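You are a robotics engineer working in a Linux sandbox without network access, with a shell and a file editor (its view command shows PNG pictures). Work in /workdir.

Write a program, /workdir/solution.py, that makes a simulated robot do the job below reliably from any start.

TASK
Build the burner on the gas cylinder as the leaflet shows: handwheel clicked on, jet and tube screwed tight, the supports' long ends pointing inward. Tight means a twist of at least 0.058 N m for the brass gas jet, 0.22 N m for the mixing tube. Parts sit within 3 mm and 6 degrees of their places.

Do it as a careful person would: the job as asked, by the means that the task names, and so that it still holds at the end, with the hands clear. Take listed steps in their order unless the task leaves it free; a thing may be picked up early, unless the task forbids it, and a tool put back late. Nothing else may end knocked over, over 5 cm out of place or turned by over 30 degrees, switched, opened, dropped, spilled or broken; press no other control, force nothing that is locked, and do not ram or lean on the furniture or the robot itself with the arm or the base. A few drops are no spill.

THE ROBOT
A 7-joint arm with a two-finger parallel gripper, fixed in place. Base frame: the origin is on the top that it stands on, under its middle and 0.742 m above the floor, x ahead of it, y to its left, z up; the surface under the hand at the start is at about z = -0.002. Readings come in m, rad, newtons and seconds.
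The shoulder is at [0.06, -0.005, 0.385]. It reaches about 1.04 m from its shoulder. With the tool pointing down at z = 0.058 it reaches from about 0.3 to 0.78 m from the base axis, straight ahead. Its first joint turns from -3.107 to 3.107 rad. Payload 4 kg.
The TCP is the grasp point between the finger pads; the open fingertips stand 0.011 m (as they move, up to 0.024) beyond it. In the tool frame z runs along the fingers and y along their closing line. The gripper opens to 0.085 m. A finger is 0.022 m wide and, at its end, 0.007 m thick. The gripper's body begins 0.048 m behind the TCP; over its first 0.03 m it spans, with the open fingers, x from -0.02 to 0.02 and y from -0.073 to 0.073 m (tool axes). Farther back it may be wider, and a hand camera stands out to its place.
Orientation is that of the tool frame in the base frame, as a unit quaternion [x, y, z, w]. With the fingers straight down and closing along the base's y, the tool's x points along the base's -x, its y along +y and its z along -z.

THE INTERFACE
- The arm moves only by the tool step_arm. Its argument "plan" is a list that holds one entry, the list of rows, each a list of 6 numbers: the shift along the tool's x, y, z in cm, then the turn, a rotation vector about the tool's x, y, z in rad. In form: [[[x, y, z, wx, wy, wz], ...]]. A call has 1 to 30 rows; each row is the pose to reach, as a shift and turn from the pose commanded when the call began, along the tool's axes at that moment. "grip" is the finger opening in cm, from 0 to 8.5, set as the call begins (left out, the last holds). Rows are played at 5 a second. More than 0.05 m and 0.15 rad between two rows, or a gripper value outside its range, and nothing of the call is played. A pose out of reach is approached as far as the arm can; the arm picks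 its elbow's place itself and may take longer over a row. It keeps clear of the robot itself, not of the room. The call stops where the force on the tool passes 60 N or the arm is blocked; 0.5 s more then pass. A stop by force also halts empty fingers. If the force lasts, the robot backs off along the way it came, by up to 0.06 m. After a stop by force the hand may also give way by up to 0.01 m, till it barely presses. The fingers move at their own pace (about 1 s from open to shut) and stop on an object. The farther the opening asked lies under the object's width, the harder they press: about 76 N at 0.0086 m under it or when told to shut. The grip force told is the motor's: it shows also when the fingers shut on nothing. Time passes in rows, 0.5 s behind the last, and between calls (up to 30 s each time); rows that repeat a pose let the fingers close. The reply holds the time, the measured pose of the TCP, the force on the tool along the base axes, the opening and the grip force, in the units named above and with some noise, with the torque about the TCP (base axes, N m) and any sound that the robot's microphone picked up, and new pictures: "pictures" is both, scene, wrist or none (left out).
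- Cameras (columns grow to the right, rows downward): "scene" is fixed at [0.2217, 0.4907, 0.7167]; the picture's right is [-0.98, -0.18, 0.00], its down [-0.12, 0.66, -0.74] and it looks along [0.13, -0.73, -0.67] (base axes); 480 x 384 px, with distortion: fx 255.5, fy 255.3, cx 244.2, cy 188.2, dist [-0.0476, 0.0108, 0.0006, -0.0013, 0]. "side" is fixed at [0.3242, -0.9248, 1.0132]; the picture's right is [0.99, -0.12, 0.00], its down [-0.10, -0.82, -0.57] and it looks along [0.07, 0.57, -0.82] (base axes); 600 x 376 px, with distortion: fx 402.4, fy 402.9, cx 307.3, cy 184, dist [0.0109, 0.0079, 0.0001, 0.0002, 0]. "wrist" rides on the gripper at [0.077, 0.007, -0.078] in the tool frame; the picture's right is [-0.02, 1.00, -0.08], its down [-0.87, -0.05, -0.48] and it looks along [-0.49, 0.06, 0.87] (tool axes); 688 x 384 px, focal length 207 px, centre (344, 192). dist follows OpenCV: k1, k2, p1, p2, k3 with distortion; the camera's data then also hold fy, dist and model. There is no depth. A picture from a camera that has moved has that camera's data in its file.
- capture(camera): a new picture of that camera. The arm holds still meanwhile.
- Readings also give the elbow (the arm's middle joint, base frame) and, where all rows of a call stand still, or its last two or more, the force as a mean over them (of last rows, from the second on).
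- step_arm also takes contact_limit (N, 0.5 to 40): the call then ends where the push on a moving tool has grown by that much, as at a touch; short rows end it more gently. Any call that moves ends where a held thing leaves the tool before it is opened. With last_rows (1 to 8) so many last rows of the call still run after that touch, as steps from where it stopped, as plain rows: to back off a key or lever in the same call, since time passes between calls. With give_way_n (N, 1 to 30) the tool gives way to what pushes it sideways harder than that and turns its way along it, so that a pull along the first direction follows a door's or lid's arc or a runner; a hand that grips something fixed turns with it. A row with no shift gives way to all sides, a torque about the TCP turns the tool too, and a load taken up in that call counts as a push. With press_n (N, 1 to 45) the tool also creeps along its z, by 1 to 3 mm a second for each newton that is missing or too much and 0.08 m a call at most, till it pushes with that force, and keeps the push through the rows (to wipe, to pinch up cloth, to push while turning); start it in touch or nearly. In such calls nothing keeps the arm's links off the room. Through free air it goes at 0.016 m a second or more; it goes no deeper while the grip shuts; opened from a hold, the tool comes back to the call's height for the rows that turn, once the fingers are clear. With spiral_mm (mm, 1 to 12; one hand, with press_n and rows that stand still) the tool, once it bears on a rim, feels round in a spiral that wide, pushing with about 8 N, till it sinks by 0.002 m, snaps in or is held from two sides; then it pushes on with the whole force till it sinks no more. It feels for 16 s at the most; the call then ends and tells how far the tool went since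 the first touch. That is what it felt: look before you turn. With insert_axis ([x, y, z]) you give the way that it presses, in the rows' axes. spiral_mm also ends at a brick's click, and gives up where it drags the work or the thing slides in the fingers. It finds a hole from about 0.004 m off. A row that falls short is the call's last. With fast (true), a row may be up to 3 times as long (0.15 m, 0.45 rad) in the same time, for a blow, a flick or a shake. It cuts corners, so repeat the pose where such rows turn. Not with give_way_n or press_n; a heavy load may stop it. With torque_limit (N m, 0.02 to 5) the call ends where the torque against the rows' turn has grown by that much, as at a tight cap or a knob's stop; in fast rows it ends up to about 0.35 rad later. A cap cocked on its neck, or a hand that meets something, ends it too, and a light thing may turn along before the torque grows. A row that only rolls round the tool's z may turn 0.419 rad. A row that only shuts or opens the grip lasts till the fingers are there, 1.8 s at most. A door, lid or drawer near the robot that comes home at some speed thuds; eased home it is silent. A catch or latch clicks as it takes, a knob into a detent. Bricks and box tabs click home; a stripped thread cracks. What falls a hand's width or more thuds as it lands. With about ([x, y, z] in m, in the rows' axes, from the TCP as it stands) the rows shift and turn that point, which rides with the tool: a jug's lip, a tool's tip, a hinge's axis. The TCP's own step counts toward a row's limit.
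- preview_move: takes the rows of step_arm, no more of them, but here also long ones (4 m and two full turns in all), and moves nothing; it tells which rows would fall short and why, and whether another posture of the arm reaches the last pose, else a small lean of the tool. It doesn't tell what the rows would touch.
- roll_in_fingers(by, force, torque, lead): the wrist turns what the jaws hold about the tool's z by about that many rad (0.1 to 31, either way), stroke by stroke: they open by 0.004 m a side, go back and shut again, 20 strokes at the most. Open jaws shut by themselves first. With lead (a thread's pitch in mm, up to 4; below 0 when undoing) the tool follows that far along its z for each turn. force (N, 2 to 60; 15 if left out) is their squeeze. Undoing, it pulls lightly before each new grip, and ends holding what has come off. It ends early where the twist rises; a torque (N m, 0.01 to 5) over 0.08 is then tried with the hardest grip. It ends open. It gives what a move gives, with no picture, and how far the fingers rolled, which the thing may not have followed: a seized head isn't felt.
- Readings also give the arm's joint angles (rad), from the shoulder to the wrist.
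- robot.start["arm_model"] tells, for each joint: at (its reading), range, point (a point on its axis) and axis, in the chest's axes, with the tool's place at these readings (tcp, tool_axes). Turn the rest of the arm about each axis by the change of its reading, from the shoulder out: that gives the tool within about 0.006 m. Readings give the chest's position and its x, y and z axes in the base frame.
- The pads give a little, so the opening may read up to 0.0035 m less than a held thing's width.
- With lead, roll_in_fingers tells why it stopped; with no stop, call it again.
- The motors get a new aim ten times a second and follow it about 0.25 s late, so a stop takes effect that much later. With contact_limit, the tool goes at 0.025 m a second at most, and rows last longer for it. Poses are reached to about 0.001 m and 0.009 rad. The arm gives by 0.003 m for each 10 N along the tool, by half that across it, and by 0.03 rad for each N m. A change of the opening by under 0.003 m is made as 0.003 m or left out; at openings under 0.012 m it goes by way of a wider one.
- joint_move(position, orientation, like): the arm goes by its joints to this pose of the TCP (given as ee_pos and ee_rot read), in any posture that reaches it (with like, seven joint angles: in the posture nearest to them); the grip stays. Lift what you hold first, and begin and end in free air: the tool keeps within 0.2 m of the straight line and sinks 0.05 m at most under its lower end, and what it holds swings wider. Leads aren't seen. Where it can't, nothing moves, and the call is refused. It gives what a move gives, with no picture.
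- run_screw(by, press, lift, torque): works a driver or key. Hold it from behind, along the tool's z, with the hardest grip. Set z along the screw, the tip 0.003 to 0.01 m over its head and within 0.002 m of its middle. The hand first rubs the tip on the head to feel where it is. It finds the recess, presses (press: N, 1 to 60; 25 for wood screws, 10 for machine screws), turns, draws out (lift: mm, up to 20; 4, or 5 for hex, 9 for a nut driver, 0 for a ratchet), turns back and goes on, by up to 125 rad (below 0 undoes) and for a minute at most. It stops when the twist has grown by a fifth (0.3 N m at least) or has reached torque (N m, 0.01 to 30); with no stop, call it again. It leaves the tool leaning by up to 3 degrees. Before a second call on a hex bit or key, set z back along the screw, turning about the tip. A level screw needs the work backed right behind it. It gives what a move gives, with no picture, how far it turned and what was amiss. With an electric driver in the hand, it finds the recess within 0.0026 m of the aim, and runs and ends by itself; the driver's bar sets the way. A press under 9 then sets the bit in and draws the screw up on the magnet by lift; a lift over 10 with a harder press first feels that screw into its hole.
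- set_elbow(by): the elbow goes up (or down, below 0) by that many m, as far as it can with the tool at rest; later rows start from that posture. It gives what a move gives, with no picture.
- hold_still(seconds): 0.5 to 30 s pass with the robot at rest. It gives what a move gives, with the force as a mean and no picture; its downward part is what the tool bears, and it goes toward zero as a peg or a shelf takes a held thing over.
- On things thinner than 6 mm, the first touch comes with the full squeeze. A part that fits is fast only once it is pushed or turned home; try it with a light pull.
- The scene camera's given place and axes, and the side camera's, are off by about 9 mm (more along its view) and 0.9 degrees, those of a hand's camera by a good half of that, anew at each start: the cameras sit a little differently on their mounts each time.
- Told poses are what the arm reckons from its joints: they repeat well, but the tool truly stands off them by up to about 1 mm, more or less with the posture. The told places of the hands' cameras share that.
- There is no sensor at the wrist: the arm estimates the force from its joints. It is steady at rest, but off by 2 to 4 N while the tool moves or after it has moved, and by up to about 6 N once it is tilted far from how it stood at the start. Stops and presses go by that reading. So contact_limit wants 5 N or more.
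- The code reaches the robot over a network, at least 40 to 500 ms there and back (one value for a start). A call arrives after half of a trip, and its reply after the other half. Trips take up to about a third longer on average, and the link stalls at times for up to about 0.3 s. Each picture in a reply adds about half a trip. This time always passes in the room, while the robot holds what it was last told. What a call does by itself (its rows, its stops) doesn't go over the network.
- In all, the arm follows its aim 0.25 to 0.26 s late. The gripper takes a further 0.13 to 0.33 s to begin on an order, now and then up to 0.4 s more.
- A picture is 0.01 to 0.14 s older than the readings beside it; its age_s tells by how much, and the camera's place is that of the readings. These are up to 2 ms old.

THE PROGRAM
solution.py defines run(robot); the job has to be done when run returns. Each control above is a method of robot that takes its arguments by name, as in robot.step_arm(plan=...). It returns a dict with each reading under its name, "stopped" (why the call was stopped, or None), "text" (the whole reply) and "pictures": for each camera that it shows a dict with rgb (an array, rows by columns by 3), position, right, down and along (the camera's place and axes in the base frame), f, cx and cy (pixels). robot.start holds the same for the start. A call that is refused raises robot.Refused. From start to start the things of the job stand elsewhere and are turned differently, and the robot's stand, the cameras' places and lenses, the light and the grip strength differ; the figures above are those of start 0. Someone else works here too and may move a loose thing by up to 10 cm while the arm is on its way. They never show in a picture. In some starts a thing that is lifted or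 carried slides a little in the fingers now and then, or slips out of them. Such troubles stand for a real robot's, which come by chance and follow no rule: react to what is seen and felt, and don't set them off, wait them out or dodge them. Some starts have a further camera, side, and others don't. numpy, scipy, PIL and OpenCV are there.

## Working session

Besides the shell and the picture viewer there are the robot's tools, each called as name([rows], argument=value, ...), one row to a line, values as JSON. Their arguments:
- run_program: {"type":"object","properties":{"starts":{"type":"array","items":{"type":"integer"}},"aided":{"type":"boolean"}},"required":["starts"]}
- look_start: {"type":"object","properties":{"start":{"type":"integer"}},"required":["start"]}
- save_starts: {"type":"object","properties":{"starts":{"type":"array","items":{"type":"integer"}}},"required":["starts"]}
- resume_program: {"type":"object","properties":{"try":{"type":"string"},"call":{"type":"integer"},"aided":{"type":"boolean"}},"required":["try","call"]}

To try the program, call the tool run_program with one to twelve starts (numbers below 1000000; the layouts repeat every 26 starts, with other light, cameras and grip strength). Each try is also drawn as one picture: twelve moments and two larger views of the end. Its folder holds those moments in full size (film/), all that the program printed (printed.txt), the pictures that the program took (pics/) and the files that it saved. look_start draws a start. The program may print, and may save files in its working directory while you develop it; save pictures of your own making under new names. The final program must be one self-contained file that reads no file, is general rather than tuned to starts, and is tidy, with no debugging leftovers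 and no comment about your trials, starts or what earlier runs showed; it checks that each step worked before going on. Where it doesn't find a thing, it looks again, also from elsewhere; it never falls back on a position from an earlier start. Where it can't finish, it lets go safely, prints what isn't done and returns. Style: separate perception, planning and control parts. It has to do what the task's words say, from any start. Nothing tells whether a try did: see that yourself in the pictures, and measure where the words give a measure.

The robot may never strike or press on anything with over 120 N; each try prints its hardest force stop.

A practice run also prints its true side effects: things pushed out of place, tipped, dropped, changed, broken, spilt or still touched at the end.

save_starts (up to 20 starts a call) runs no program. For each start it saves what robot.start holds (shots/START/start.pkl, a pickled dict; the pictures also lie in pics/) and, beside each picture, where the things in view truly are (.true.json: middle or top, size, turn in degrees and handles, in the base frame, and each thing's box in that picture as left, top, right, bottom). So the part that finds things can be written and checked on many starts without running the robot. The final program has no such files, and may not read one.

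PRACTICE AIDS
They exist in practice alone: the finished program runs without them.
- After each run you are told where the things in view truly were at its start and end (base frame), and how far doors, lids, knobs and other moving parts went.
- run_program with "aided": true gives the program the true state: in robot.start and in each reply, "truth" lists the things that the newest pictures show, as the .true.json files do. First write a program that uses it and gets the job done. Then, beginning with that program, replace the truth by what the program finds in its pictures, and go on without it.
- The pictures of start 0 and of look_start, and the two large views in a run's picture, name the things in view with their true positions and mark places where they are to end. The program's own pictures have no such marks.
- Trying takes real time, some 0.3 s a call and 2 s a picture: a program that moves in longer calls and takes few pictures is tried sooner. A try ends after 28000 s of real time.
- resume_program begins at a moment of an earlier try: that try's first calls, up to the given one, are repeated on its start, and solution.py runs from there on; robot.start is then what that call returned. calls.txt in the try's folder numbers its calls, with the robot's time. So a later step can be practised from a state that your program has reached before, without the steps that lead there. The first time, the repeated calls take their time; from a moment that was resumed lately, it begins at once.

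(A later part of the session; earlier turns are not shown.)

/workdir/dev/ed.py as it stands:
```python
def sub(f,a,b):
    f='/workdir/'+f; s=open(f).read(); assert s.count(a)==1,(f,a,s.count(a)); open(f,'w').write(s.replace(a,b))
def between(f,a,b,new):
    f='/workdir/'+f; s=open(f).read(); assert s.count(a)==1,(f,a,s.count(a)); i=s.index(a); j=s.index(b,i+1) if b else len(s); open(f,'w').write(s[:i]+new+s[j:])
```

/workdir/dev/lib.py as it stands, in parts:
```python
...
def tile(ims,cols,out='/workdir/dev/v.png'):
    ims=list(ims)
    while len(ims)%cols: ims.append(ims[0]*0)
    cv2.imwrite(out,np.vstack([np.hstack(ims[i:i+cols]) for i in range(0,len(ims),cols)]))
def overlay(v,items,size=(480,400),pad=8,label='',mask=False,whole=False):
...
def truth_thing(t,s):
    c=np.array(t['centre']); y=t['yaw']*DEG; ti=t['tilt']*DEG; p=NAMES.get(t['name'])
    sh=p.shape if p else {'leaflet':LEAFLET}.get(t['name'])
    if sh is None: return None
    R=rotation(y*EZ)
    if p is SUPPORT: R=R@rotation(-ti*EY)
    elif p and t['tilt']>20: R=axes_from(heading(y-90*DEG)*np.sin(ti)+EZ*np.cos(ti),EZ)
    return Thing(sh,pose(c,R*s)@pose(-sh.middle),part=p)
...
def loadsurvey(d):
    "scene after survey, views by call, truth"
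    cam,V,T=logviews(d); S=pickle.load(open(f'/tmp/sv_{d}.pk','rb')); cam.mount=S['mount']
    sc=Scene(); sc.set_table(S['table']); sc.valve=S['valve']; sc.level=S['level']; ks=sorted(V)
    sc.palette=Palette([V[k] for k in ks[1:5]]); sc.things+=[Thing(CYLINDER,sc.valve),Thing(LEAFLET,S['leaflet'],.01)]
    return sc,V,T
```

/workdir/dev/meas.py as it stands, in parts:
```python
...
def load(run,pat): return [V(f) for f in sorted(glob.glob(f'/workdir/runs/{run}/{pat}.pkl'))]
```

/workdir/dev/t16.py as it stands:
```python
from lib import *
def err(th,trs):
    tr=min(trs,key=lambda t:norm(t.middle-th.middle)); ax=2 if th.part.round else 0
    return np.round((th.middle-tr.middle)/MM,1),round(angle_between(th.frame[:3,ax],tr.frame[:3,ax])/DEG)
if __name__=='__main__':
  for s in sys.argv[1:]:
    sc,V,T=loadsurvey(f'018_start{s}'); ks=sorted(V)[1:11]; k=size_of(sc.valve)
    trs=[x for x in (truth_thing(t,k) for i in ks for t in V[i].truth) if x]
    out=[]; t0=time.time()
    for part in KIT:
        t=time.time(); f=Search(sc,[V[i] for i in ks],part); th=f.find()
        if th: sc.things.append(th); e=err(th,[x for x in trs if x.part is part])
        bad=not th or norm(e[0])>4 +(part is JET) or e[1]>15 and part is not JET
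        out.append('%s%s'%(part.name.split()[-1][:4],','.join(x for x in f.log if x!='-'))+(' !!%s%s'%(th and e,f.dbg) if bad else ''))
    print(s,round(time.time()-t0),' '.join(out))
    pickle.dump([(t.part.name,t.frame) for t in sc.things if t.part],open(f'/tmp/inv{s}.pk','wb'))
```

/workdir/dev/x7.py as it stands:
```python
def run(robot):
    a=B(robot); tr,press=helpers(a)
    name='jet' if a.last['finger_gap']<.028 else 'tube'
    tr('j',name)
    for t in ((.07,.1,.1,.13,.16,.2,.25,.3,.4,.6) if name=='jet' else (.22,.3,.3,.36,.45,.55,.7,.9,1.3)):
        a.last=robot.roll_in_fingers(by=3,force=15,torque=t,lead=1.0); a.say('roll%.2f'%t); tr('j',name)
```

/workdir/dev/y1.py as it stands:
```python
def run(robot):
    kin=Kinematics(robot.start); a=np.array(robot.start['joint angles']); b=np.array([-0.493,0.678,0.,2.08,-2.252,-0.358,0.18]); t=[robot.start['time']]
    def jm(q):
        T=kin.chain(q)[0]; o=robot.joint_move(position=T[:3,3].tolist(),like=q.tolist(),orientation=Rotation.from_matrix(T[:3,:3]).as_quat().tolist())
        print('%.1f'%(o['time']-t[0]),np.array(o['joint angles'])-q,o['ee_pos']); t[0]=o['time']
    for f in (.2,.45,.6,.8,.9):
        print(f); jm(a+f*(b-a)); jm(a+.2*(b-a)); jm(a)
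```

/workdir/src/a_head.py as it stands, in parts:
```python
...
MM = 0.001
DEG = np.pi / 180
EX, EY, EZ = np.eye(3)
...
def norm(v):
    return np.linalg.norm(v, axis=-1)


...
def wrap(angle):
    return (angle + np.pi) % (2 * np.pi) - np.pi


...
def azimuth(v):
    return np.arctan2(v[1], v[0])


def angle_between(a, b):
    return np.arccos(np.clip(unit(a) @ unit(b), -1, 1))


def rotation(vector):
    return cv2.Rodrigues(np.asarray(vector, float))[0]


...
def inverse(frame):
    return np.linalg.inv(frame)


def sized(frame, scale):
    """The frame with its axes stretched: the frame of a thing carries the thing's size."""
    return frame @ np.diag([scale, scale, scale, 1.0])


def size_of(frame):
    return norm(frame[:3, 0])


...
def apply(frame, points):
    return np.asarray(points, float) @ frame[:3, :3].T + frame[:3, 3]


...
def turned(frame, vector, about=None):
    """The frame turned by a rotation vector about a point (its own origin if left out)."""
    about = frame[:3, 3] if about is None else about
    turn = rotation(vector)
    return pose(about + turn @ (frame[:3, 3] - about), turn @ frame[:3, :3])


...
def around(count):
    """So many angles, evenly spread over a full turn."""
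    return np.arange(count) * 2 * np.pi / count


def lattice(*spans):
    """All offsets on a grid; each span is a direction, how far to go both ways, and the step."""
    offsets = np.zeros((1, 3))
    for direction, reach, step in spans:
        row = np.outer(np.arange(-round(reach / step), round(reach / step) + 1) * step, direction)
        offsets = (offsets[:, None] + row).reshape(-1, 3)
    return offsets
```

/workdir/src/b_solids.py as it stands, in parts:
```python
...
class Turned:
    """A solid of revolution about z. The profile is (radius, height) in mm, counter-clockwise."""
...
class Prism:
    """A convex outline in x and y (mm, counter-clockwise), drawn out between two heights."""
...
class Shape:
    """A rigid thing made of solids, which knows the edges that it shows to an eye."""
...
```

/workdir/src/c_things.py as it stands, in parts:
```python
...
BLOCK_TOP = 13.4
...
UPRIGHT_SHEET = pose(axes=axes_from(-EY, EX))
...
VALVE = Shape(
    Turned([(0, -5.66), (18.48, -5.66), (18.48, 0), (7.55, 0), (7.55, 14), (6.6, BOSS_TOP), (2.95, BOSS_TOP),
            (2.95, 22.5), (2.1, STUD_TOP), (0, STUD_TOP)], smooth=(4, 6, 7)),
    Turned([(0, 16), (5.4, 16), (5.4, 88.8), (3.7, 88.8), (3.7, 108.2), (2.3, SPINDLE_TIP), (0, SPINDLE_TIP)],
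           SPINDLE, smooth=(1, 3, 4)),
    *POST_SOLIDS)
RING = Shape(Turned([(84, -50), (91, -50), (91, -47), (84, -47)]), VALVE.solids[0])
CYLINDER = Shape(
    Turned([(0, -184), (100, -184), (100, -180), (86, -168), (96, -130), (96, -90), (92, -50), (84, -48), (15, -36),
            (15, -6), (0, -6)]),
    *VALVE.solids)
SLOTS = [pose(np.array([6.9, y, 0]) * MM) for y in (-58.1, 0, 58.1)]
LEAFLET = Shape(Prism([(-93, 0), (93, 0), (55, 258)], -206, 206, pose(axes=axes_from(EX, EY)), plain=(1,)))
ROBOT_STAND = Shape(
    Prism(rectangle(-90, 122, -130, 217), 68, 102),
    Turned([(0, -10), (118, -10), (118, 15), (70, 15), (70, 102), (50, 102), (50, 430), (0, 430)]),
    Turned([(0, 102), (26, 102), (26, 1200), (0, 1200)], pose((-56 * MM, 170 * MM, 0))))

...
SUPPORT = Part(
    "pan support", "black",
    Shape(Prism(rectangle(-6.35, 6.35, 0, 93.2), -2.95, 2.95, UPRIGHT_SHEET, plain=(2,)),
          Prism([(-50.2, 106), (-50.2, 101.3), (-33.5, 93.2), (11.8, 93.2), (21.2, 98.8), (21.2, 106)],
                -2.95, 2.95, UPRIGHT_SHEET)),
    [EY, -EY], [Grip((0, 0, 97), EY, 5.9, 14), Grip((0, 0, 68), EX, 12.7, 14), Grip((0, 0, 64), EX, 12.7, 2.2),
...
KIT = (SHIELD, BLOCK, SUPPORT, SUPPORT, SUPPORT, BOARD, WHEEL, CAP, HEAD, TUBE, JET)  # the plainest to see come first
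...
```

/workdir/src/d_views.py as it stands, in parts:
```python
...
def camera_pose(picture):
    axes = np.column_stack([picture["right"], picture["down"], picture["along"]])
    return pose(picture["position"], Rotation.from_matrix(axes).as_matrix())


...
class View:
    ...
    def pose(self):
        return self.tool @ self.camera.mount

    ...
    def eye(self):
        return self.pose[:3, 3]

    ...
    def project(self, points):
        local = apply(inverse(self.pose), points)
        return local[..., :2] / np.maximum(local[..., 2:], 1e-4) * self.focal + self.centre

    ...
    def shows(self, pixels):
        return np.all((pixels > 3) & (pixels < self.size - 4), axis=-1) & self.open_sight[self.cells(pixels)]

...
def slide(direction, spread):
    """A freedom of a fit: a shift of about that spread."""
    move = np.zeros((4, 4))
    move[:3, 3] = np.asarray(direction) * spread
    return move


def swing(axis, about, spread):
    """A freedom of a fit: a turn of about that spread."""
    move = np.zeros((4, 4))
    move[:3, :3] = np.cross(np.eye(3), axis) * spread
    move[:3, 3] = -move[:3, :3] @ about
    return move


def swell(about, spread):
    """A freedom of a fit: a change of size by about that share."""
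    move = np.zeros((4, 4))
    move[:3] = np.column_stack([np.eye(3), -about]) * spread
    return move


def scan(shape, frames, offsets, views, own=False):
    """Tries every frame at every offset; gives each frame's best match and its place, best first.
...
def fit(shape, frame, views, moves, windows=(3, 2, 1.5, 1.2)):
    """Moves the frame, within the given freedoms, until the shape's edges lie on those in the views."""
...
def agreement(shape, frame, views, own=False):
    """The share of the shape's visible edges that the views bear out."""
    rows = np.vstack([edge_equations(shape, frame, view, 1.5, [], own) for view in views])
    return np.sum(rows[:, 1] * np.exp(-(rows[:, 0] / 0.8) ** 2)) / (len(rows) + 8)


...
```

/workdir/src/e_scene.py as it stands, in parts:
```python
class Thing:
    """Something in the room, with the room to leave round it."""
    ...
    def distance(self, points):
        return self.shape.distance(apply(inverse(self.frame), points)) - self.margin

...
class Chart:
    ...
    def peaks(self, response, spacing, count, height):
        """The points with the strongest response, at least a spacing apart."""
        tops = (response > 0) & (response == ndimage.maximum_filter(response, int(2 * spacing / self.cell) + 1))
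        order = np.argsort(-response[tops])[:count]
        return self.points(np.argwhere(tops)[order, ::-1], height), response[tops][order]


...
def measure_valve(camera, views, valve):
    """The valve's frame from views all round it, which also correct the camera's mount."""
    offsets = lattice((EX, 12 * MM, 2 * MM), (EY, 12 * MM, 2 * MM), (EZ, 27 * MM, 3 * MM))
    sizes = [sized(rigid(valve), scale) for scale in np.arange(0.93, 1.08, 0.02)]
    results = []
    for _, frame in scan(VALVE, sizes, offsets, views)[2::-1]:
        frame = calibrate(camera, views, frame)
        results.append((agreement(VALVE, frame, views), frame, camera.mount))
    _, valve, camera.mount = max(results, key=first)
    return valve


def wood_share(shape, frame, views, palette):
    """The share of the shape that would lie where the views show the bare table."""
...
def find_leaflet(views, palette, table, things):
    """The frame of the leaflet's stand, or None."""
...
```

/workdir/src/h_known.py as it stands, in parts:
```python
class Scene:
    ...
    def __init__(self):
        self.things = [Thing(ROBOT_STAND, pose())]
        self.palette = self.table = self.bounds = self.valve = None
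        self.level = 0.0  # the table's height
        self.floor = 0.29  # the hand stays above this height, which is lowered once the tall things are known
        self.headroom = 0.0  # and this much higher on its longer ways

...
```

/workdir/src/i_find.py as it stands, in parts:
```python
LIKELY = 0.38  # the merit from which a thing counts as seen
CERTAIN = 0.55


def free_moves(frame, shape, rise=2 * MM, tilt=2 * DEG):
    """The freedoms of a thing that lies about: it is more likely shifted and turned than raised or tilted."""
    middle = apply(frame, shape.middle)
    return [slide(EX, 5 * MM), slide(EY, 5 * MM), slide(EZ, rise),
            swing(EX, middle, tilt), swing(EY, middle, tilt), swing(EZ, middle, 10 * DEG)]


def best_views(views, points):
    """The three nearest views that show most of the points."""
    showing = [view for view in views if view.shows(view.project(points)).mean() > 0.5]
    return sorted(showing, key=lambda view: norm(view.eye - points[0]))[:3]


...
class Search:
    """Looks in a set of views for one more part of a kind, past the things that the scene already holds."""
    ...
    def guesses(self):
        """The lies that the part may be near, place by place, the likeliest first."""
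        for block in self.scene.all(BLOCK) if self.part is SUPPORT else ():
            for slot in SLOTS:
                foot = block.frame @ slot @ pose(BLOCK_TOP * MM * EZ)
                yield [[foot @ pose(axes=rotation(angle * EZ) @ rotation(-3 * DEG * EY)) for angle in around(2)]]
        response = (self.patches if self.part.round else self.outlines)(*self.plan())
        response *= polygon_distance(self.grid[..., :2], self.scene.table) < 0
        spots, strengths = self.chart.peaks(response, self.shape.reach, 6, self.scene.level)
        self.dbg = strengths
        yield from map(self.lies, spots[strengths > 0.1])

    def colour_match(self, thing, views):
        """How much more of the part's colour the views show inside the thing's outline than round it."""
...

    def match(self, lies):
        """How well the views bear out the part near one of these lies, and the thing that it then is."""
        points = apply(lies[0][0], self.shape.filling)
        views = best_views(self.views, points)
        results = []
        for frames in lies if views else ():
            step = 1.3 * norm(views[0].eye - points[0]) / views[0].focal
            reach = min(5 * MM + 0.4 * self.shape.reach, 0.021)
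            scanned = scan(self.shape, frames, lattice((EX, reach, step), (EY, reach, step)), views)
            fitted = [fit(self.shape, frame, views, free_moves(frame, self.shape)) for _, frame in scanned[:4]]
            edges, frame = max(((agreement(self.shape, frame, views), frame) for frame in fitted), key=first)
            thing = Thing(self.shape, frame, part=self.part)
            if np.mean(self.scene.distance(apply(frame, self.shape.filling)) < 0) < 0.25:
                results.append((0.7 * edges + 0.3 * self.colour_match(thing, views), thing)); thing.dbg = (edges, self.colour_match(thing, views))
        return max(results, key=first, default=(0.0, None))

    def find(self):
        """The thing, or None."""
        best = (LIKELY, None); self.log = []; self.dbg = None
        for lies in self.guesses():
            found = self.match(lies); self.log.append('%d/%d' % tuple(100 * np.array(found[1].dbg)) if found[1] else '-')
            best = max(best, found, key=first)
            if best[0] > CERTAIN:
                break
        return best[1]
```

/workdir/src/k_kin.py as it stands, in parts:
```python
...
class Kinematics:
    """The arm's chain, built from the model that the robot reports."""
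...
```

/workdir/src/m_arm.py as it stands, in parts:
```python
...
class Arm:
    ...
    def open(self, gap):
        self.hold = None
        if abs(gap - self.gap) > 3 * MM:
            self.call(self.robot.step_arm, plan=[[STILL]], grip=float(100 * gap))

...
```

View /workdir/dev/v.png

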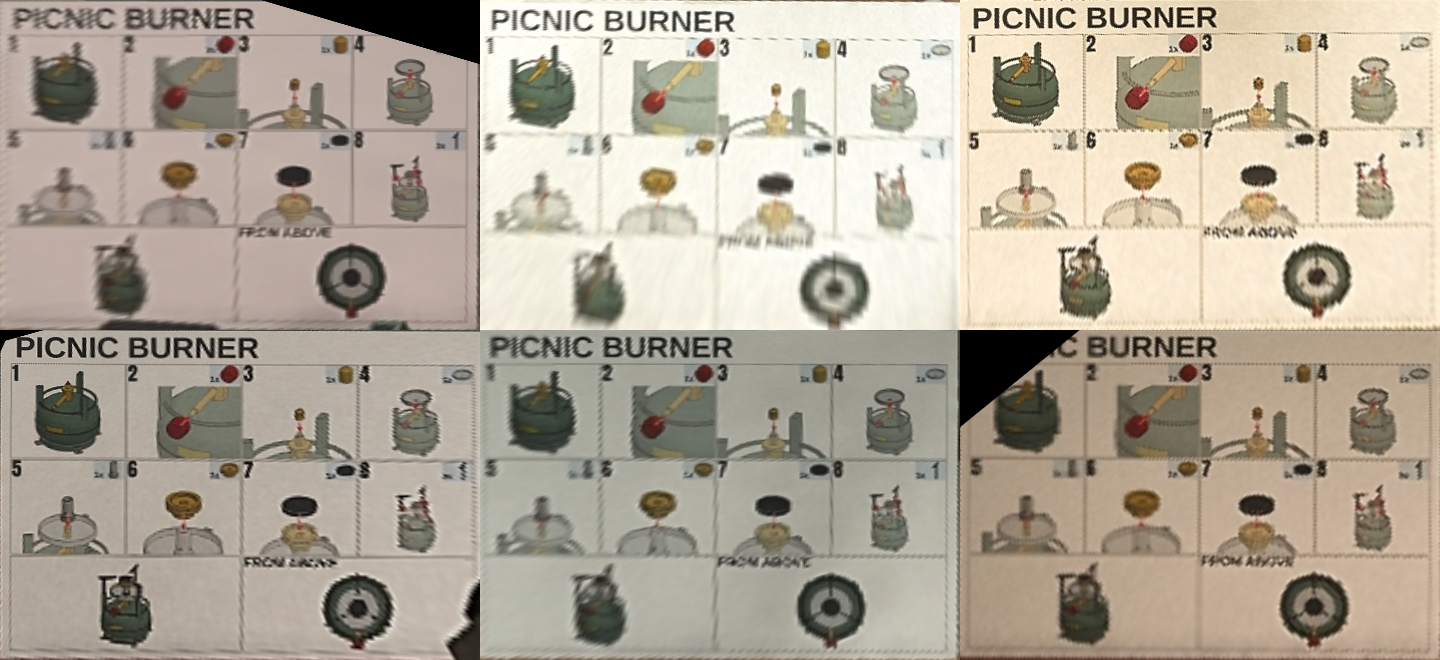

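```bash
cd /workdir/dev && python - <<'E'
from ed import *
sub('src/c_things.py','Prism([(-93, 0), (93, 0), (55, 258)], -206, 206,','Prism([(-96, 0), (96, 0), (57, 267)], -213, 213,')
sub('src/h_known.py','self.floor = 0.29 ','self.floor = 0.3 ')
between('src/e_scene.py','''    results = []
    for _, frame in sorted(tries''',None,'''
    def fitted(frame, windows):
        origin = frame[:3, 3]
        moves = [slide(EX, 0.03), slide(EY, 0.03), slide(EZ, 2 * MM), swing(EZ, origin, 8 * DEG), swell(origin, 0.01)]
        frame = fit(LEAFLET, frame, views, moves, windows)
        return agreement(LEAFLET, frame, views) - wood_share(LEAFLET, frame, views, palette), frame

    frames = [turned(frame, angle * EZ) for _, frame in sorted(tries, key=first)[-8:] for angle in around(2)]
    _, rough = max((fitted(frame, (16, 12, 8, 5, 3, 2)) for frame in frames), key=first)
    frames = [rough @ expm(swell(-0.09 * EY, growth)) for growth in np.arange(-0.08, 0.13, 0.04)]
    merit, frame = max((fitted(frame, (8, 5, 3, 2)) for frame in frames), key=first)
    return frame if merit > 0.0 else None
''')
sub('src/i_find.py','CERTAIN = 0.55','CERTAIN = 0.5')
between('src/i_find.py','            for slot in SLOTS:','        response =','''            leans = [pose(BLOCK_TOP * MM * EZ, rotation(angle * EZ) @ rotation(-3 * DEG * EY)) for angle in around(2)]
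            yield [[block.frame @ slot @ lean for lean in leans] for slot in SLOTS]
''')
sub('src/c_things.py','for y in (-58.1, 0, 58.1)]','for y in (0, -58.1, 58.1)]')
E
cat > t18.py <<'E'
from lib import *
for s in sys.argv[1:]:
    d=f'018_start{s}'; sc,V,T=loadsurvey(d); ks=sorted(V)[1:11]; t=T['leaflet'][0]
    F=find_leaflet([V[i] for i in ks],sc.palette,sc.table,sc.things[:2])
    print(s,np.round((apply(F,LEAFLET.middle)-t['centre'])/MM),round(size_of(F)*.426/t['size'][0],3),round(wrap(azimuth(F[:3,0])-t['yaw']*DEG)/DEG))
    S=pickle.load(open(f'/tmp/sv_{d}.pk','rb')); S['leaflet']=F; pickle.dump(S,open(f'/tmp/sv_{d}.pk','wb'))
E
cat > t19.py <<'E'
from t16 import *
PN={p.name:p for p in KIT}; PN['block']=SUPPORT
for s in sys.argv[1:]:
    sc,V,T=loadsurvey(f'018_start{s}'); k=size_of(sc.valve); out=[]; t0=time.time()
    sc.things+=[Thing(PN[n].shape,F,part=PN[n]) for n,F in pickle.load(open(f'/tmp/inv{s}.pk','rb'))]
    for l in open(f'../runs/018_start{s}/printed.txt'):
        if not l.startswith('close'): continue
        part=PN[l[6:l.index(' [')]]; cl=eval(l[l.index('['):l.index(']')+1])
        if not cl: continue
        sc.things=[t for t in sc.things if t.part is not part]
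        trs=[x for x in (truth_thing(t,k) for t in V[cl[-1]].truth) if x and x.part is part]
        for _ in range(KIT.count(part)):
            f=Search(sc,[V[i] for i in cl],part); th=f.find(); e=None
            if th: sc.things.append(th); e=trs and err(th,trs)
            out.append('%s%s%s'%(part.name.split()[-1][:3],'*'*(len(cl)==1),','.join(x for x in f.log if x!='-'))+(':%.1f,%d'%(norm(e[0]),e[1]) if e else ' !!NONE'))
    print(s,round(time.time()-t0),' '.join(out))
E
for t in t18 t19; do (python $t.py 56 57 58 59 60 61 & python $t.py 62 63 64 65 66 67; wait) 2>&1 | sort | sed 's/array//g; s/  */ /g'; done
```

```text
56 [-1. -1. 1.] 1.001 0
57 [-2. -1. 3.] 1.003 0
58 [ 0. -3. 4.] 0.998 0
59 [ 2. -1. 3.] 1.0 0
60 [-1. -0. 3.] 1.001 0
61 [2. 1. 3.] 0.995 1
62 [-3. -1. 2.] 0.999 0
63 [-2. -2. 1.] 1.0 0
64 [-3. -1. 6.] 1.021 0
65 [ 22. 14. -12.] 0.894 0
66 [-1. -2. 2.] 0.999 0
67 [-0. -4. 4.] 0.992 0
56 19 jet62/77:1.1,1 han70/95:0.7,1 tub56/56:0.8,1 hea73/89:0.7,1 cap78/88:1.1,0 shi78/97:0.2,0 sup69/36:0.6,0 sup62/41:0.9,1 sup29/0,42/0 !!NONE
57 15 hea60/92:0.4,1 han55/88:0.9,0 shi68/92:1.1,0 jet51/86:0.9,0 tub41/59:1.4,2 sup59/46:0.8,0 sup59/39:1.0,0 sup42/20,13/0 !!NONE cap68/93:0.3,1
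58 37 cap87/94:0.5,1 jet73/94:1.1,1 hea80/95:0.5,0 han69/94:0.8,0 tub51/69:1.4,4 sup67/56:0.3,0 sup38/13,27/18,42/5,34/10,38/0,18/5 !!NONE sup38/13,27/18,42/5,34/10,38/0,18/5 !!NONE shi77/92:0.3,0
59 9 sup69/48:1.3,0 sup70/39:0.9,1 sup68/39:0.5,0 shi87/96:0.6,0 hea82/74:1.1,0 tub61/49:0.9,0 jet70/77:0.8,2 han69/89:0.4,1 cap85/90:0.2,0
60 39 hea77/90:1.1,0 han74/94:0.2,1 cap84/91:0.7,1 tub66/52:0.9,1 jet*67/85:0.5,0 shi82/97:0.9,0 sup79/46:0.7,1 sup41/11,37/20,33/14,35/0,42/0,31/0 !!NONE sup41/11,37/20,33/14,35/0,42/0,31/0 !!NONE
61 17 sup74/63:1.0,0 sup68/60:1.3,0 sup39/0,31/11,39/0,24/8,22/0,17/0 !!NONE jet*69/96:1.3,1 shi87/96:0.4,0 han72/89:0.7,1 hea78/96:0.7,0 tub58/70:0.8,1 cap81/90:0.4,1
62 16 han66/88:2.0,0 jet57/88:2.3,5 tub45/67:2.0,2 cap77/90:1.6,0 hea71/95:2.6,0 shi81/96:2.6,0 sup63/43:2.2,1 sup58/49:2.0,1 sup29/23,19/-5,9/0 !!NONE
63 18 hea52/74:10.2,1 jet70/94:1.0,1 han67/94:0.6,0 tub53/68:1.7,2 cap84/93:1.3,1 shi84/93:0.5,0 sup73/65:1.0,0 sup72/58:0.6,1 sup14/0,21/0,28/0 !!NONE
64 19 han69/92:2.1,0 cap79/93:3.2,1 tub59/64:1.8,1 hea62/98:3.8,0 sup67/56:2.0,0 sup69/51:1.8,0 sup35/15,29/1,37/27,35/32,21/0 !!NONE jet60/94:1.9,1 shi74/93:2.2,0
65 26 sup70/65:0.2,1 sup73/58:0.5,1 sup42/0,35/0,14/0,28/24,35/-2 !!NONE tub60/67:0.3,1 han69/95:0.6,1 cap85/94:0.7,0 hea79/92:0.8,0 shi85/94:0.2,0 jet74/88:0.6,1
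66 14 tub65/55:1.6,1 han69/90:0.4,1 cap84/91:0.5,0 hea78/85:0.2,0 shi75/91:0.5,0 jet*39/74,30/31:3.1,90 sup78/61:0.3,0 sup71/42:0.7,0 sup18/0,19/0 !!NONE
67 28 han69/83:1.3,1 jet65/97:1.6,1 hea75/97:1.1,0 tub47/60:1.6,4 cap79/93:1.4,0 shi85/93:1.4,0 sup73/54:1.3,0 sup27/15,37/13,25/0,24/0,22/1 !!NONE sup27/15,37/13,25/0,24/0,22/1 !!NONE
```

```bash
cd /workdir/dev && python - <<'E'
from ed import *
between('src/i_find.py','def free_moves','def best_views','''def resting_moves(frame, shape):
    """The freedoms of a thing that rests on a level face."""
    return [slide(EX, 5 * MM), slide(EY, 5 * MM), slide(EZ, 0.5 * MM), swing(EZ, apply(frame, shape.middle), 10 * DEG)]


def free_moves(frame, shape):
    middle = apply(frame, shape.middle)
    return [slide(axis, 5 * MM) for axis in np.eye(3)] + [swing(axis, middle, 5 * DEG) for axis in np.eye(3)]


def best_fit(shape, frames, views, freedoms):
    """The agreement and the frame of the best fit that starts from one of the frames."""
    fitted = [fit(shape, frame, views, freedoms(frame, shape)) for frame in frames]
    return max(((agreement(shape, frame, views), frame) for frame in fitted), key=first)


''')
between('src/i_find.py','    def match(self','    def find(','''    def match(self, frames):
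        """How well the views bear out the part near one of these frames, and the thing that it then is."""
        points = apply(frames[0], self.shape.filling)
        views = best_views(self.views, points)
        if not views:
            return 0.0, None
        step, reach = 1.3 * norm(views[0].eye - points[0]) / views[0].focal, min(7 * MM + 0.4 * self.shape.reach, 0.02)
        scanned = scan(self.shape, frames, lattice((EX, reach, step), (EY, reach, step)), views)
        edges, frame = best_fit(self.shape, [frame for _, frame in scanned[:4]], views, resting_moves)
        leaning = best_fit(self.shape, [frame], views, free_moves)
        if leaning[0] > edges + 0.1:
            edges, frame = leaning
        if np.mean(self.scene.distance(apply(frame, self.shape.filling)) < 0) > 0.25:
            return 0.0, None
        thing = Thing(self.shape, frame, part=self.part); thing.dbg = (edges, self.colour_match(thing, views))
        return 0.7 * edges + 0.3 * self.colour_match(thing, views), thing

''')
sub('src/i_find.py','found = self.match(lies);','found = max(map(self.match, lies), key=first);')
sub('dev/t19.py',"(':%.1f,%d'%(norm(e[0]),e[1]) if e","(':%s,%d'%(e[0] if norm(e[0])>1.8 else round(norm(e[0]),1),e[1]) if e")
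sub('src/e_scene.py',"    merit, frame = max((fitted(frame, (8, 5, 3, 2)) for frame in frames), key=first)","    print([(round(float(m),2),round(float(size_of(f)),3)) for m,f in (fitted(frame, (8, 5, 3, 2)) for frame in frames)])\n    merit, frame = max((fitted(frame, (8, 5, 3, 2)) for frame in frames), key=first)")
E
(python t18.py 65 58 & python t18.py 64 62; wait); for t in t19; do (python $t.py 56 57 58 59 60 61 & python $t.py 62 63 64 65 66 67; wait) 2>&1 | sort | sed 's/array//g; s/  */ /g'; done; head -qn1 ../runs/018_start6[247]/printed.txt
```

```text
[(0.49, 1.01), (0.71, 1.038), (0.71, 1.039), (0.71, 1.04), (0.71, 1.041), (0.32, 1.135)]
64 [-3. -1.  6.] 1.021 0
[(0.58, 0.849), (0.69, 0.913), (0.64, 0.919), (0.69, 0.921), (0.68, 0.922), (0.56, 1.008)]
62 [-3. -1.  2.] 0.999 0
[(0.57, 0.867), (0.74, 0.934), (0.77, 0.94), (0.67, 0.972), (0.71, 1.024), (0.46, 1.049)]
65 [ 22.  14. -12.] 0.894 0
[(0.64, 0.949), (0.79, 1.059), (0.79, 1.059), (0.79, 1.06), (0.51, 1.114), (0.47, 1.146)]
58 [ 0. -3.  4.] 0.998 0
56 10 jet62/77:1.1,0 han69/94:0.7,0 tub54/55:0.8,1 hea72/89:0.8,0 cap77/89:1.0,0 shi77/97:0.2,0 sup66/36:1.1,0 sup60/42:1.1,0 sup55/44:[-3.3 2.3 -1.2],0
57 9 hea60/93:0.5,0 han54/88:0.7,0 shi68/92:1.1,0 jet50/86:0.8,0 tub37/58:1.1,1 sup59/46:0.9,1 sup55/39:1.0,0 sup59/36:1.6,0 cap67/93:0.4,0
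58 10 cap86/94:0.7,0 jet73/95:0.9,2 hea80/94:0.5,0 han69/93:0.7,0 tub50/69:1.6,4 sup66/55:0.2,1 sup58/58:0.4,1 sup61/49:0.3,1 shi77/92:0.3,0
59 9 sup66/48:1.0,1 sup66/43:0.8,0 sup71/43:1.1,1 shi87/96:0.6,0 hea82/75:1.2,0 tub61/49:1.0,0 jet69/76:0.6,1 han68/89:0.5,0 cap85/91:0.1,0
60 9 hea76/90:1.1,0 han73/95:0.2,1 cap82/91:0.5,0 tub64/52:1.2,0 jet*67/85:0.5,0 shi81/97:0.9,0 sup78/45:0.9,1 sup72/52:1.2,0 sup73/46:0.5,1
61 10 sup70/63:1.6,1 sup67/60:[ 0.6 0.4 -1.7],0 sup69/60:[ 0.3 0.6 -1.8],0 jet*68/96:1.4,1 shi87/96:0.4,0 han72/91:0.7,1 hea77/96:0.7,0 tub57/69:0.7,1 cap80/90:0.4,0
62 16 han64/88:1.6,1 jet56/89:[-1.7 -0.1 1. ],2 tub41/66:1.5,3 cap76/90:1.7,0 hea71/95:[-1.9 -1.1 1.4],0 shi80/96:[-1.9 -0.7 1.5],0 sup58/49:[-1. -0.9 1.6],1 sup54/45:1.5,1 sup36/38,28/24,9/0 !!NONE
63 10 hea51/74:[ 2.4 -9.9 -0.8],0 jet70/92:1.0,2 han64/94:0.7,1 tub54/68:1.3,0 cap83/93:1.3,0 shi84/93:0.5,0 sup71/65:1.4,0 sup68/59:0.8,1 sup73/55:1.2,1
64 10 han68/91:1.8,0 cap78/93:[-0.5 -2.5 -1.6],0 tub58/64:[-0.1 -1.7 -0.6],1 hea60/98:[-0.9 -3. -1.7],0 sup64/58:1.4,0 sup68/51:1.6,0 sup71/54:1.6,0 jet56/95:1.6,1 shi73/93:[ 1. -1.4 -1.4],0
65 10 sup67/68:0.5,1 sup69/57:0.6,1 sup74/60:1.0,2 tub59/67:0.2,0 han67/95:0.6,2 cap84/94:0.6,0 hea79/92:0.7,0 shi84/94:0.2,0 jet73/87:0.5,0
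66 14 tub61/54:0.7,1 han68/90:0.5,1 cap84/91:0.5,0 hea78/85:0.3,0 shi75/91:0.5,0 jet*39/74:[-2.6 -1.1 1.1],90 sup76/62:0.7,0 sup67/44:0.6,0 sup57/9,35/-2,48/0,16/0,18/0:1.0,0
67 7 han69/83:1.3,1 jet64/97:1.6,0 hea75/97:1.1,0 tub61/60:1.4,3 cap79/93:1.4,0 shi85/93:1.4,0 sup64/59:1.1,1 sup66/53:1.0,1 sup69/52:0.9,1
valve [ 0.293 -0.372  0.176] 0.9644640052831754 level -1.0866212207644999 true [-2.0, -2.0, -2.0, -2.0] scale 0.9695121951219512 t 66.2 32
valve [0.505 0.188 0.174] 0.9558975315672675 level -1.9866741781449926 true [-1.0, -1.0, -1.0, -1.0] scale 0.9573170731707317 t 64.1 32
valve [ 0.544 -0.215  0.174] 0.9868694767436218 level -7.9299357071209995 true [-8.0, -8.0, -8.0, -8.0] scale 0.9878048780487805 t 67.2 31
```

```bash
cd /workdir/dev && python - <<'E'
from ed import *
sub('src/e_scene.py',"    print([(round(float(m),2),round(float(size_of(f)),3)) for m,f in (fitted(frame, (8, 5, 3, 2)) for frame in frames)])\n","")
sub('src/e_scene.py',"    frames = [turned(frame, angle * EZ) for _, frame in sorted(tries, key=first)[-8:] for angle in around(2)]","    frames = [sized(turned(frame, angle * EZ), 1.06) for _, frame in sorted(tries, key=first)[-8:] for angle in around(2)]")
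sub('src/e_scene.py',"        return agreement(LEAFLET, frame, views) - wood_share(LEAFLET, frame, views, palette), frame","        growth = size_of(frame) - 1  # counts for the sheet's edge against the border printed on it\n        return agreement(LEAFLET, frame, views) - wood_share(LEAFLET, frame, views, palette) + growth, frame")
E
(python t18.py 56 57 58 59 60 61 & python t18.py 62 63 64 65 66 67; wait) 2>&1 | sort | tr '\n' ';'
python - <<'E'
from lib import *
ims=[]
for s in range(26):
    st=pickle.load(open(f'../shots/{s}/start.pkl','rb')); P=st['pictures']; print(np.round(P['scene']['position'],2),end='')
    if 'side' in P and len(ims)<6:
        p=P['side']; im=np.array(p['rgb'])[:,:,::-1].copy(); C=camera_pose(p); c=np.array(P['scene']['position'])
        for x in (c,[-.056,.17,c[2]],[-.056,.17,.3]):
            l=apply(inverse(C),x); cv2.circle(im,(int(l[0]/l[2]*p['f']+p['cx']),int(l[1]/l[2]*p['f']+p['cy'])),4,(0,0,255),1)
        ims.append(cv2.resize(im,(420,264)))
tile(ims,3)
E
```

```text
56 [-1. -1.  1.] 1.001 0;57 [-2. -1.  3.] 1.003 0;58 [ 0. -3.  4.] 0.998 0;59 [ 2. -1.  3.] 1.0 0;60 [-1. -0.  3.] 1.001 0;61 [2. 1. 3.] 0.995 1;62 [ 9. 44. 30.] 1.216 0;63 [-2. -2.  1.] 1.0 0;64 [-3. -1.  6.] 1.021 0;65 [ 2. -1.  3.] 0.997 0;66 [-1. -1.  2.] 1.0 0;67 [-0. -4.  4.] 0.992 0;[0.22 0.49 0.72][0.4  0.49 0.71][ 0.22 -0.64  0.71][0.05 0.5  0.71][ 0.06 -0.64  0.56][ 0.4  -0.64  0.71][0.4  0.64 0.55][ 0.06 -0.64  0.71][0.05 0.49 0.72][ 0.4  -0.49  0.55][ 0.06 -0.65  0.72][ 0.06 -0.64  0.56][ 0.05 -0.49  0.56][0.4  0.65 0.71][0.4  0.64 0.55][ 0.4  -0.49  0.71][ 0.4  -0.49  0.7 ][ 0.22 -0.64  0.71][0.4  0.49 0.56][0.39 0.5  0.71][ 0.23 -0.49  0.72][0.4  0.64 0.71][ 0.22 -0.64  0.71][ 0.4  -0.64  0.71][ 0.06 -0.65  0.72][ 0.22 -0.64  0.71]
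```

View /workdir/dev/v.png

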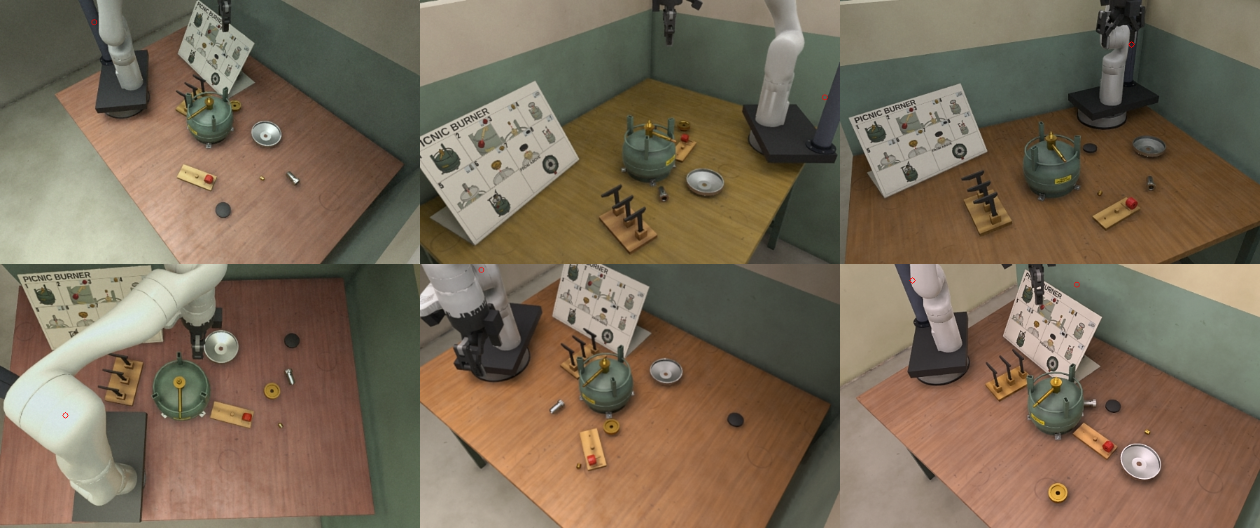

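```bash
cd /workdir/dev && python - <<'E'
from ed import *
sub('src/e_scene.py',"growth = size_of(frame) - 1 ","growth = min(size_of(frame) - 1, 0.06) ")
from lib import *
for s in range(56,68):
    L=pickle.load(open(f'../runs/018_start{s}/log.pkl','rb')); st=pickle.load(open(f'../shots/{s%26}/start.pkl','rb')); c=np.array(st['pictures']['scene']['position']); kin=Kinematics(L[0][2]); q=np.array(L[0][2]['joint angles']); okd=[]; 
    for i,(n,k,o) in enumerate(L):
        if n=='joint_move':
            P=np.vstack([np.vstack([np.linspace(p[1],p[3],8),np.linspace(p[3],p[5],8),np.linspace(p[5],T[:3,3],8)]) for T,p,_ in map(kin.chain,np.linspace(q,k['like'],12))])
            d=norm(P-c).min()
            if isinstance(o,str): print(s,i,'REF',o[-40:],'dcam %.2f'%d,np.round(q,1),np.round(k['like'],1))
            else: okd.append(d)
        if isinstance(o,dict) and 'joint angles' in o: q=np.array(o['joint angles'])
    print(s,c.round(2),'ok min',round(min(okd),2))
E
python t18.py 62
```

```text
56 [ 0.06 -0.64  0.56] ok min 0.4
57 [ 0.4  -0.64  0.71] ok min 0.17
58 [0.4  0.64 0.55] ok min 0.16
59 [ 0.06 -0.64  0.71] ok min 0.16
60 [0.05 0.49 0.72] ok min 0.09
61 [ 0.4  -0.49  0.55] ok min 0.17
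62 [ 0.06 -0.65  0.72] ok min 0.13
63 [ 0.06 -0.64  0.56] ok min 0.29
64 [ 0.05 -0.49  0.56] ok min 0.24
65 13 REF it found no way there; nothing moved dcam 0.34 [ 1.5  0.5  0.   1.3  0.   1.3 -2. ] [ 1.5  0.3  0.   1.7  0.   1.5 -2.1]
65 14 REF it found no way there; nothing moved dcam 0.34 [ 1.5  0.5  0.   1.3  0.   1.3 -2. ] [ 1.5  0.4  0.   1.5  0.   1.4 -2. ]
65 16 REF it found no way there; nothing moved dcam 0.35 [ 1.5  0.5 -0.   1.4  0.   1.4 -2. ] [ 1.5  0.4  0.   1.5  0.   1.4 -2. ]
65 [0.4  0.65 0.71] ok min 0.2
66 56 REF it found no way there; nothing moved dcam 0.10 [ 0.9  1.3 -0.1  0.8  0.1  1.6  2.7] [1.3 0.2 0.  1.4 0.  1.3 2.1]
66 58 REF it found no way there; nothing moved dcam 0.14 [ 1.1  0.8 -0.1  1.1  0.1  1.5  2.4] [1.3 0.2 0.  1.4 0.  1.3 2.1]
66 60 REF it found no way there; nothing moved dcam 0.22 [ 1.1  0.5 -0.1  1.2  0.1  1.4  2.2] [1.3 0.2 0.  1.4 0.  1.3 2.1]
66 [0.4  0.64 0.55] ok min 0.1
67 [ 0.4  -0.49  0.71] ok min 0.11
62 [ 6. 35. 25.] 1.175 0
```

```bash
cd /workdir/dev && python - <<'E'
from ed import *
sub('src/e_scene.py',"[rough @ expm(swell(-0.09 * EY, growth)) for growth in np.arange(-0.08, 0.13, 0.04)]","[rough @ expm(swell(-0.09 * EY, scale - size_of(rough))) for scale in np.arange(0.88, 1.13, 0.03)]")
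sub('src/c_things.py',"Turned([(0, 102), (26, 102), (26, 1200), (0, 1200)],","Turned([(0, 102), (26, 102), (26, 810), (100, 810), (100, 1200), (0, 1200)],")
E
(python t18.py 56 57 58 59 60 61 & python t18.py 62 63 64 65 66 67; wait) 2>&1 | sort | tr '\n' ';'
cat > t15.py <<'E'
from lib import *
ims=[]
for s in (59,60,61,63,65,66):
    sc,V,T=loadsurvey(f'018_start{s}'); c=apply(sc.valve,-.13*EZ); body=Shape(CYLINDER.solids[0])
    vs=[v for v in V.values() if v.shows(v.project(apply(sc.valve,body.filling))).mean()>.8]
    v=max(vs,key=lambda v:angle_between(v.eye-c,EZ)); ims.append(overlay(v,[(body,sc.valve)],(480,330),label=str(s)))
tile(ims,3)
E
python t15.py
```

```text
56 [-1. -1.  1.] 1.001 0;57 [-2. -1.  3.] 1.003 0;58 [ 0. -3.  4.] 0.998 0;59 [ 2. -1.  3.] 1.0 0;60 [-1. -0.  3.] 1.001 0;61 [2. 1. 3.] 0.995 1;62 [ 4. 29. 21.] 1.144 0;63 [-2. -2.  1.] 1.0 0;64 [-3. -1.  5.] 1.021 0;65 [ 2. -1.  3.] 0.997 0;66 [-1. -1.  2.] 1.0 0;67 [-0. -4.  4.] 0.992 0;
```

View /workdir/dev/v.png

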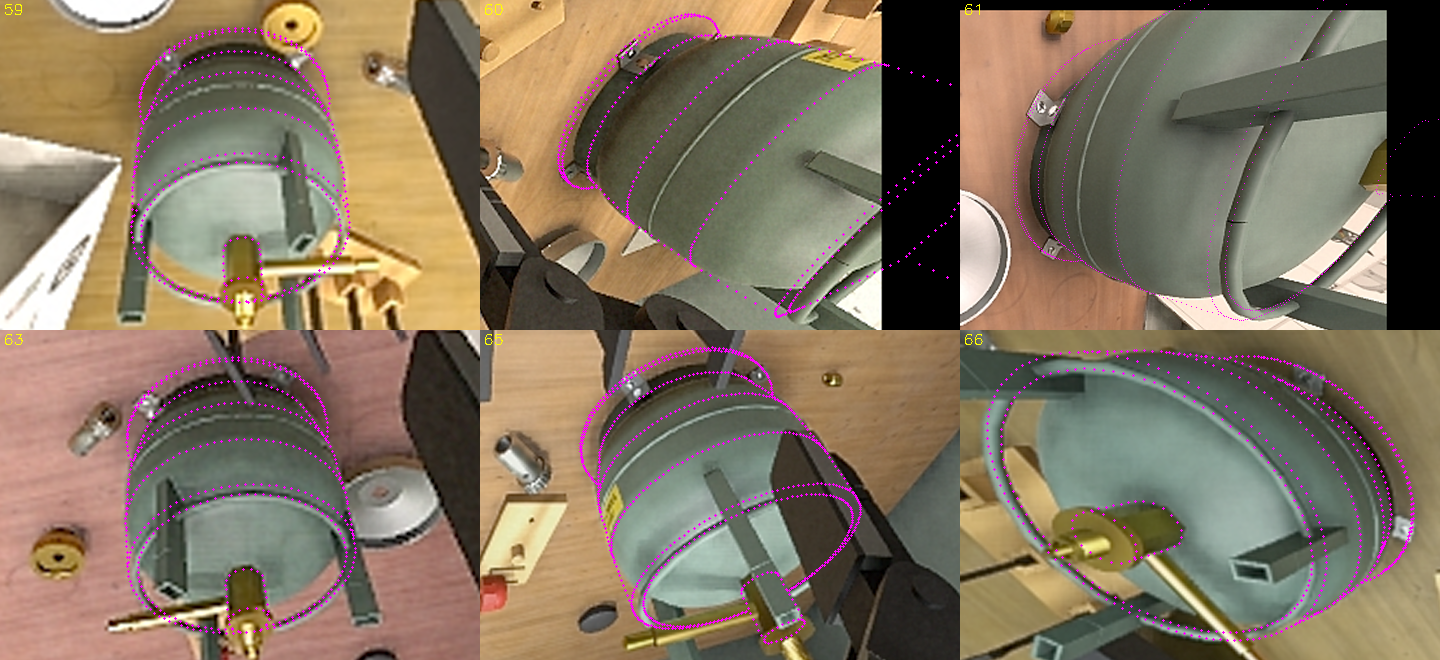

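```bash
cd /workdir/dev && python - <<'E'
from ed import *
sub('src/e_scene.py',"growth = min(size_of(frame) - 1, 0.06) ","growth = 0.5 * min(size_of(frame) - 1, 0.06) ")
between('src/c_things.py','CYLINDER = Shape(','SLOTS =','''CYLINDER = Shape(
    Turned([(0, -184), (85, -184), (85, -166), (96, -130), (96, -90), (92, -50), (84, -48), (15, -36), (15, -6),
            (0, -6)]),
    *[Prism([(84, -184), (101, -184), (101, -178), (84, -170)], -8, 8, turned(UPRIGHT_SHEET, (angle + 45 * DEG) * EZ))
      for angle in around(4)],
    *VALVE.solids)
''')
E
python t18.py 62 65 58
sed -i 's/body=Shape(CYLINDER.solids\[0\])/body=Shape(*CYLINDER.solids[:5])/; s/(59,60,61,63,65,66)/(60,61,65)/' t15.py; python t15.py; grep -n "roll_in\|press_n\|contact_limit" x[3-7].py | cut -c1-220 | head -24
```

```text
62 [-3. -1.  2.] 0.999 0
65 [ 2. -1.  3.] 0.997 0
58 [ 0. -3.  4.] 0.998 0
x3.py:8:        a.last=robot.roll_in_fingers(by=20,force=15,torque=.1,lead=1.0); a.say('roll'); a.loc('r'); print(find(a.snap('j'),'jet'))
x4.py:7:        a.last=robot.step_arm(plan=[[[0]*6]*rows],press_n=n,insert_axis=[float(x) for x in ax],**k); a.say('press%d'%n)
x4.py:22:    a.jm(up(G,.25)); a.grip(4.5); a.go(up(G,.03)); a.snap('t'); a.go(G,contact_limit=10); H=inverse(a.T)@J@pose(-EZ*.0263); a.grip(0.5); a.say('tube grip'); a.snap('t'); a.go(up(G,.3)); tr('t','tube')
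x4.py:30:        a.last=robot.roll_in_fingers(by=25,force=15,torque=.3,lead=1.5); a.say('roll'); a.loc('r'); tr('t','tube')
x5.py:7:        a.jm(up(G,.28)); a.grip(7.0); a.go(G,contact_limit=10) ; a.go(G); a.snap('s'); H=inverse(a.T)@S; a.grip(4.5); a.say('grip'); a.go(up(G,.28)); tr('s',name)
x6.py:9:    a.go(at(-4,3,-12,2),step=.002,contact_limit=5); loc('cl'); a.say('cl')
x7.py:6:        a.last=robot.roll_in_fingers(by=3,force=15,torque=t,lead=1.0); a.say('roll%.2f'%t); tr('j',name)
```

View /workdir/dev/v.png

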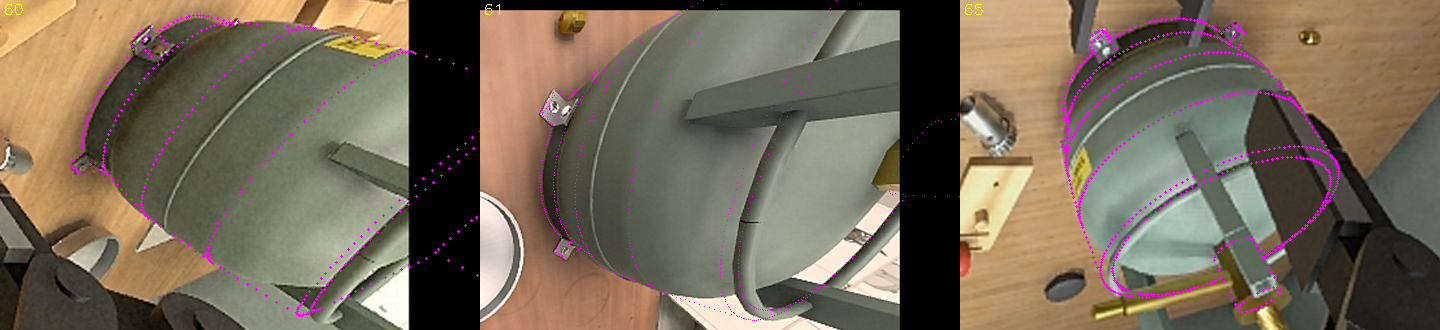

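```bash
cd /workdir && grep -h "^roll\|^press" runs/01[0-6]_start0/printed.txt | cut -c1-330 | awk 'NR%2==1' | head -12; sed -n 8,20p dev/x4.py | cut -c1-260; sed -n 1,3p dev/x7.py | cut -c1-200
```

```text
    a.go(up(a.T,.08))
    # shield
    S=pose((.615,-.287,-.0018)); az=-115*DEG
    G=down(S[:3,3]+heading(az)*.061+EZ*(.0165+.024),az+90*DEG)
    a.jm(up(G,.25)); a.grip(2.0); a.go(G); a.go(G); a.snap('s'); H=inverse(a.T)@S; a.grip(0); a.say('grip'); a.go(up(G,.28)); tr('s','shield')
    P=V0@pose(EZ*.042,rotation(EZ*145*DEG))@inverse(H)
    a.jm(up(P,.05)); a.go(P); a.go(P); tr('s','shield'); a.loc('pre',H)
    press(6,EZ,25); a.loc('6',H); tr('s','shield'); a.grip(2.0); a.go(up(a.T,.08)); tr('s','shield')
    # tube
    J=pose((.672,-.496,.012),axes_from(heading(118*DEG)*np.cos(4*DEG)-EZ*np.sin(4*DEG),EZ))
    ph=38*DEG
    z=-EZ*np.cos(ph)-heading(118*DEG)*np.sin(ph)
    R=axes_from(z,J[:3,2])
def run(robot):
    a=B(robot); tr,press=helpers(a)
    name='jet' if a.last['finger_gap']<.028 else 'tube'
```

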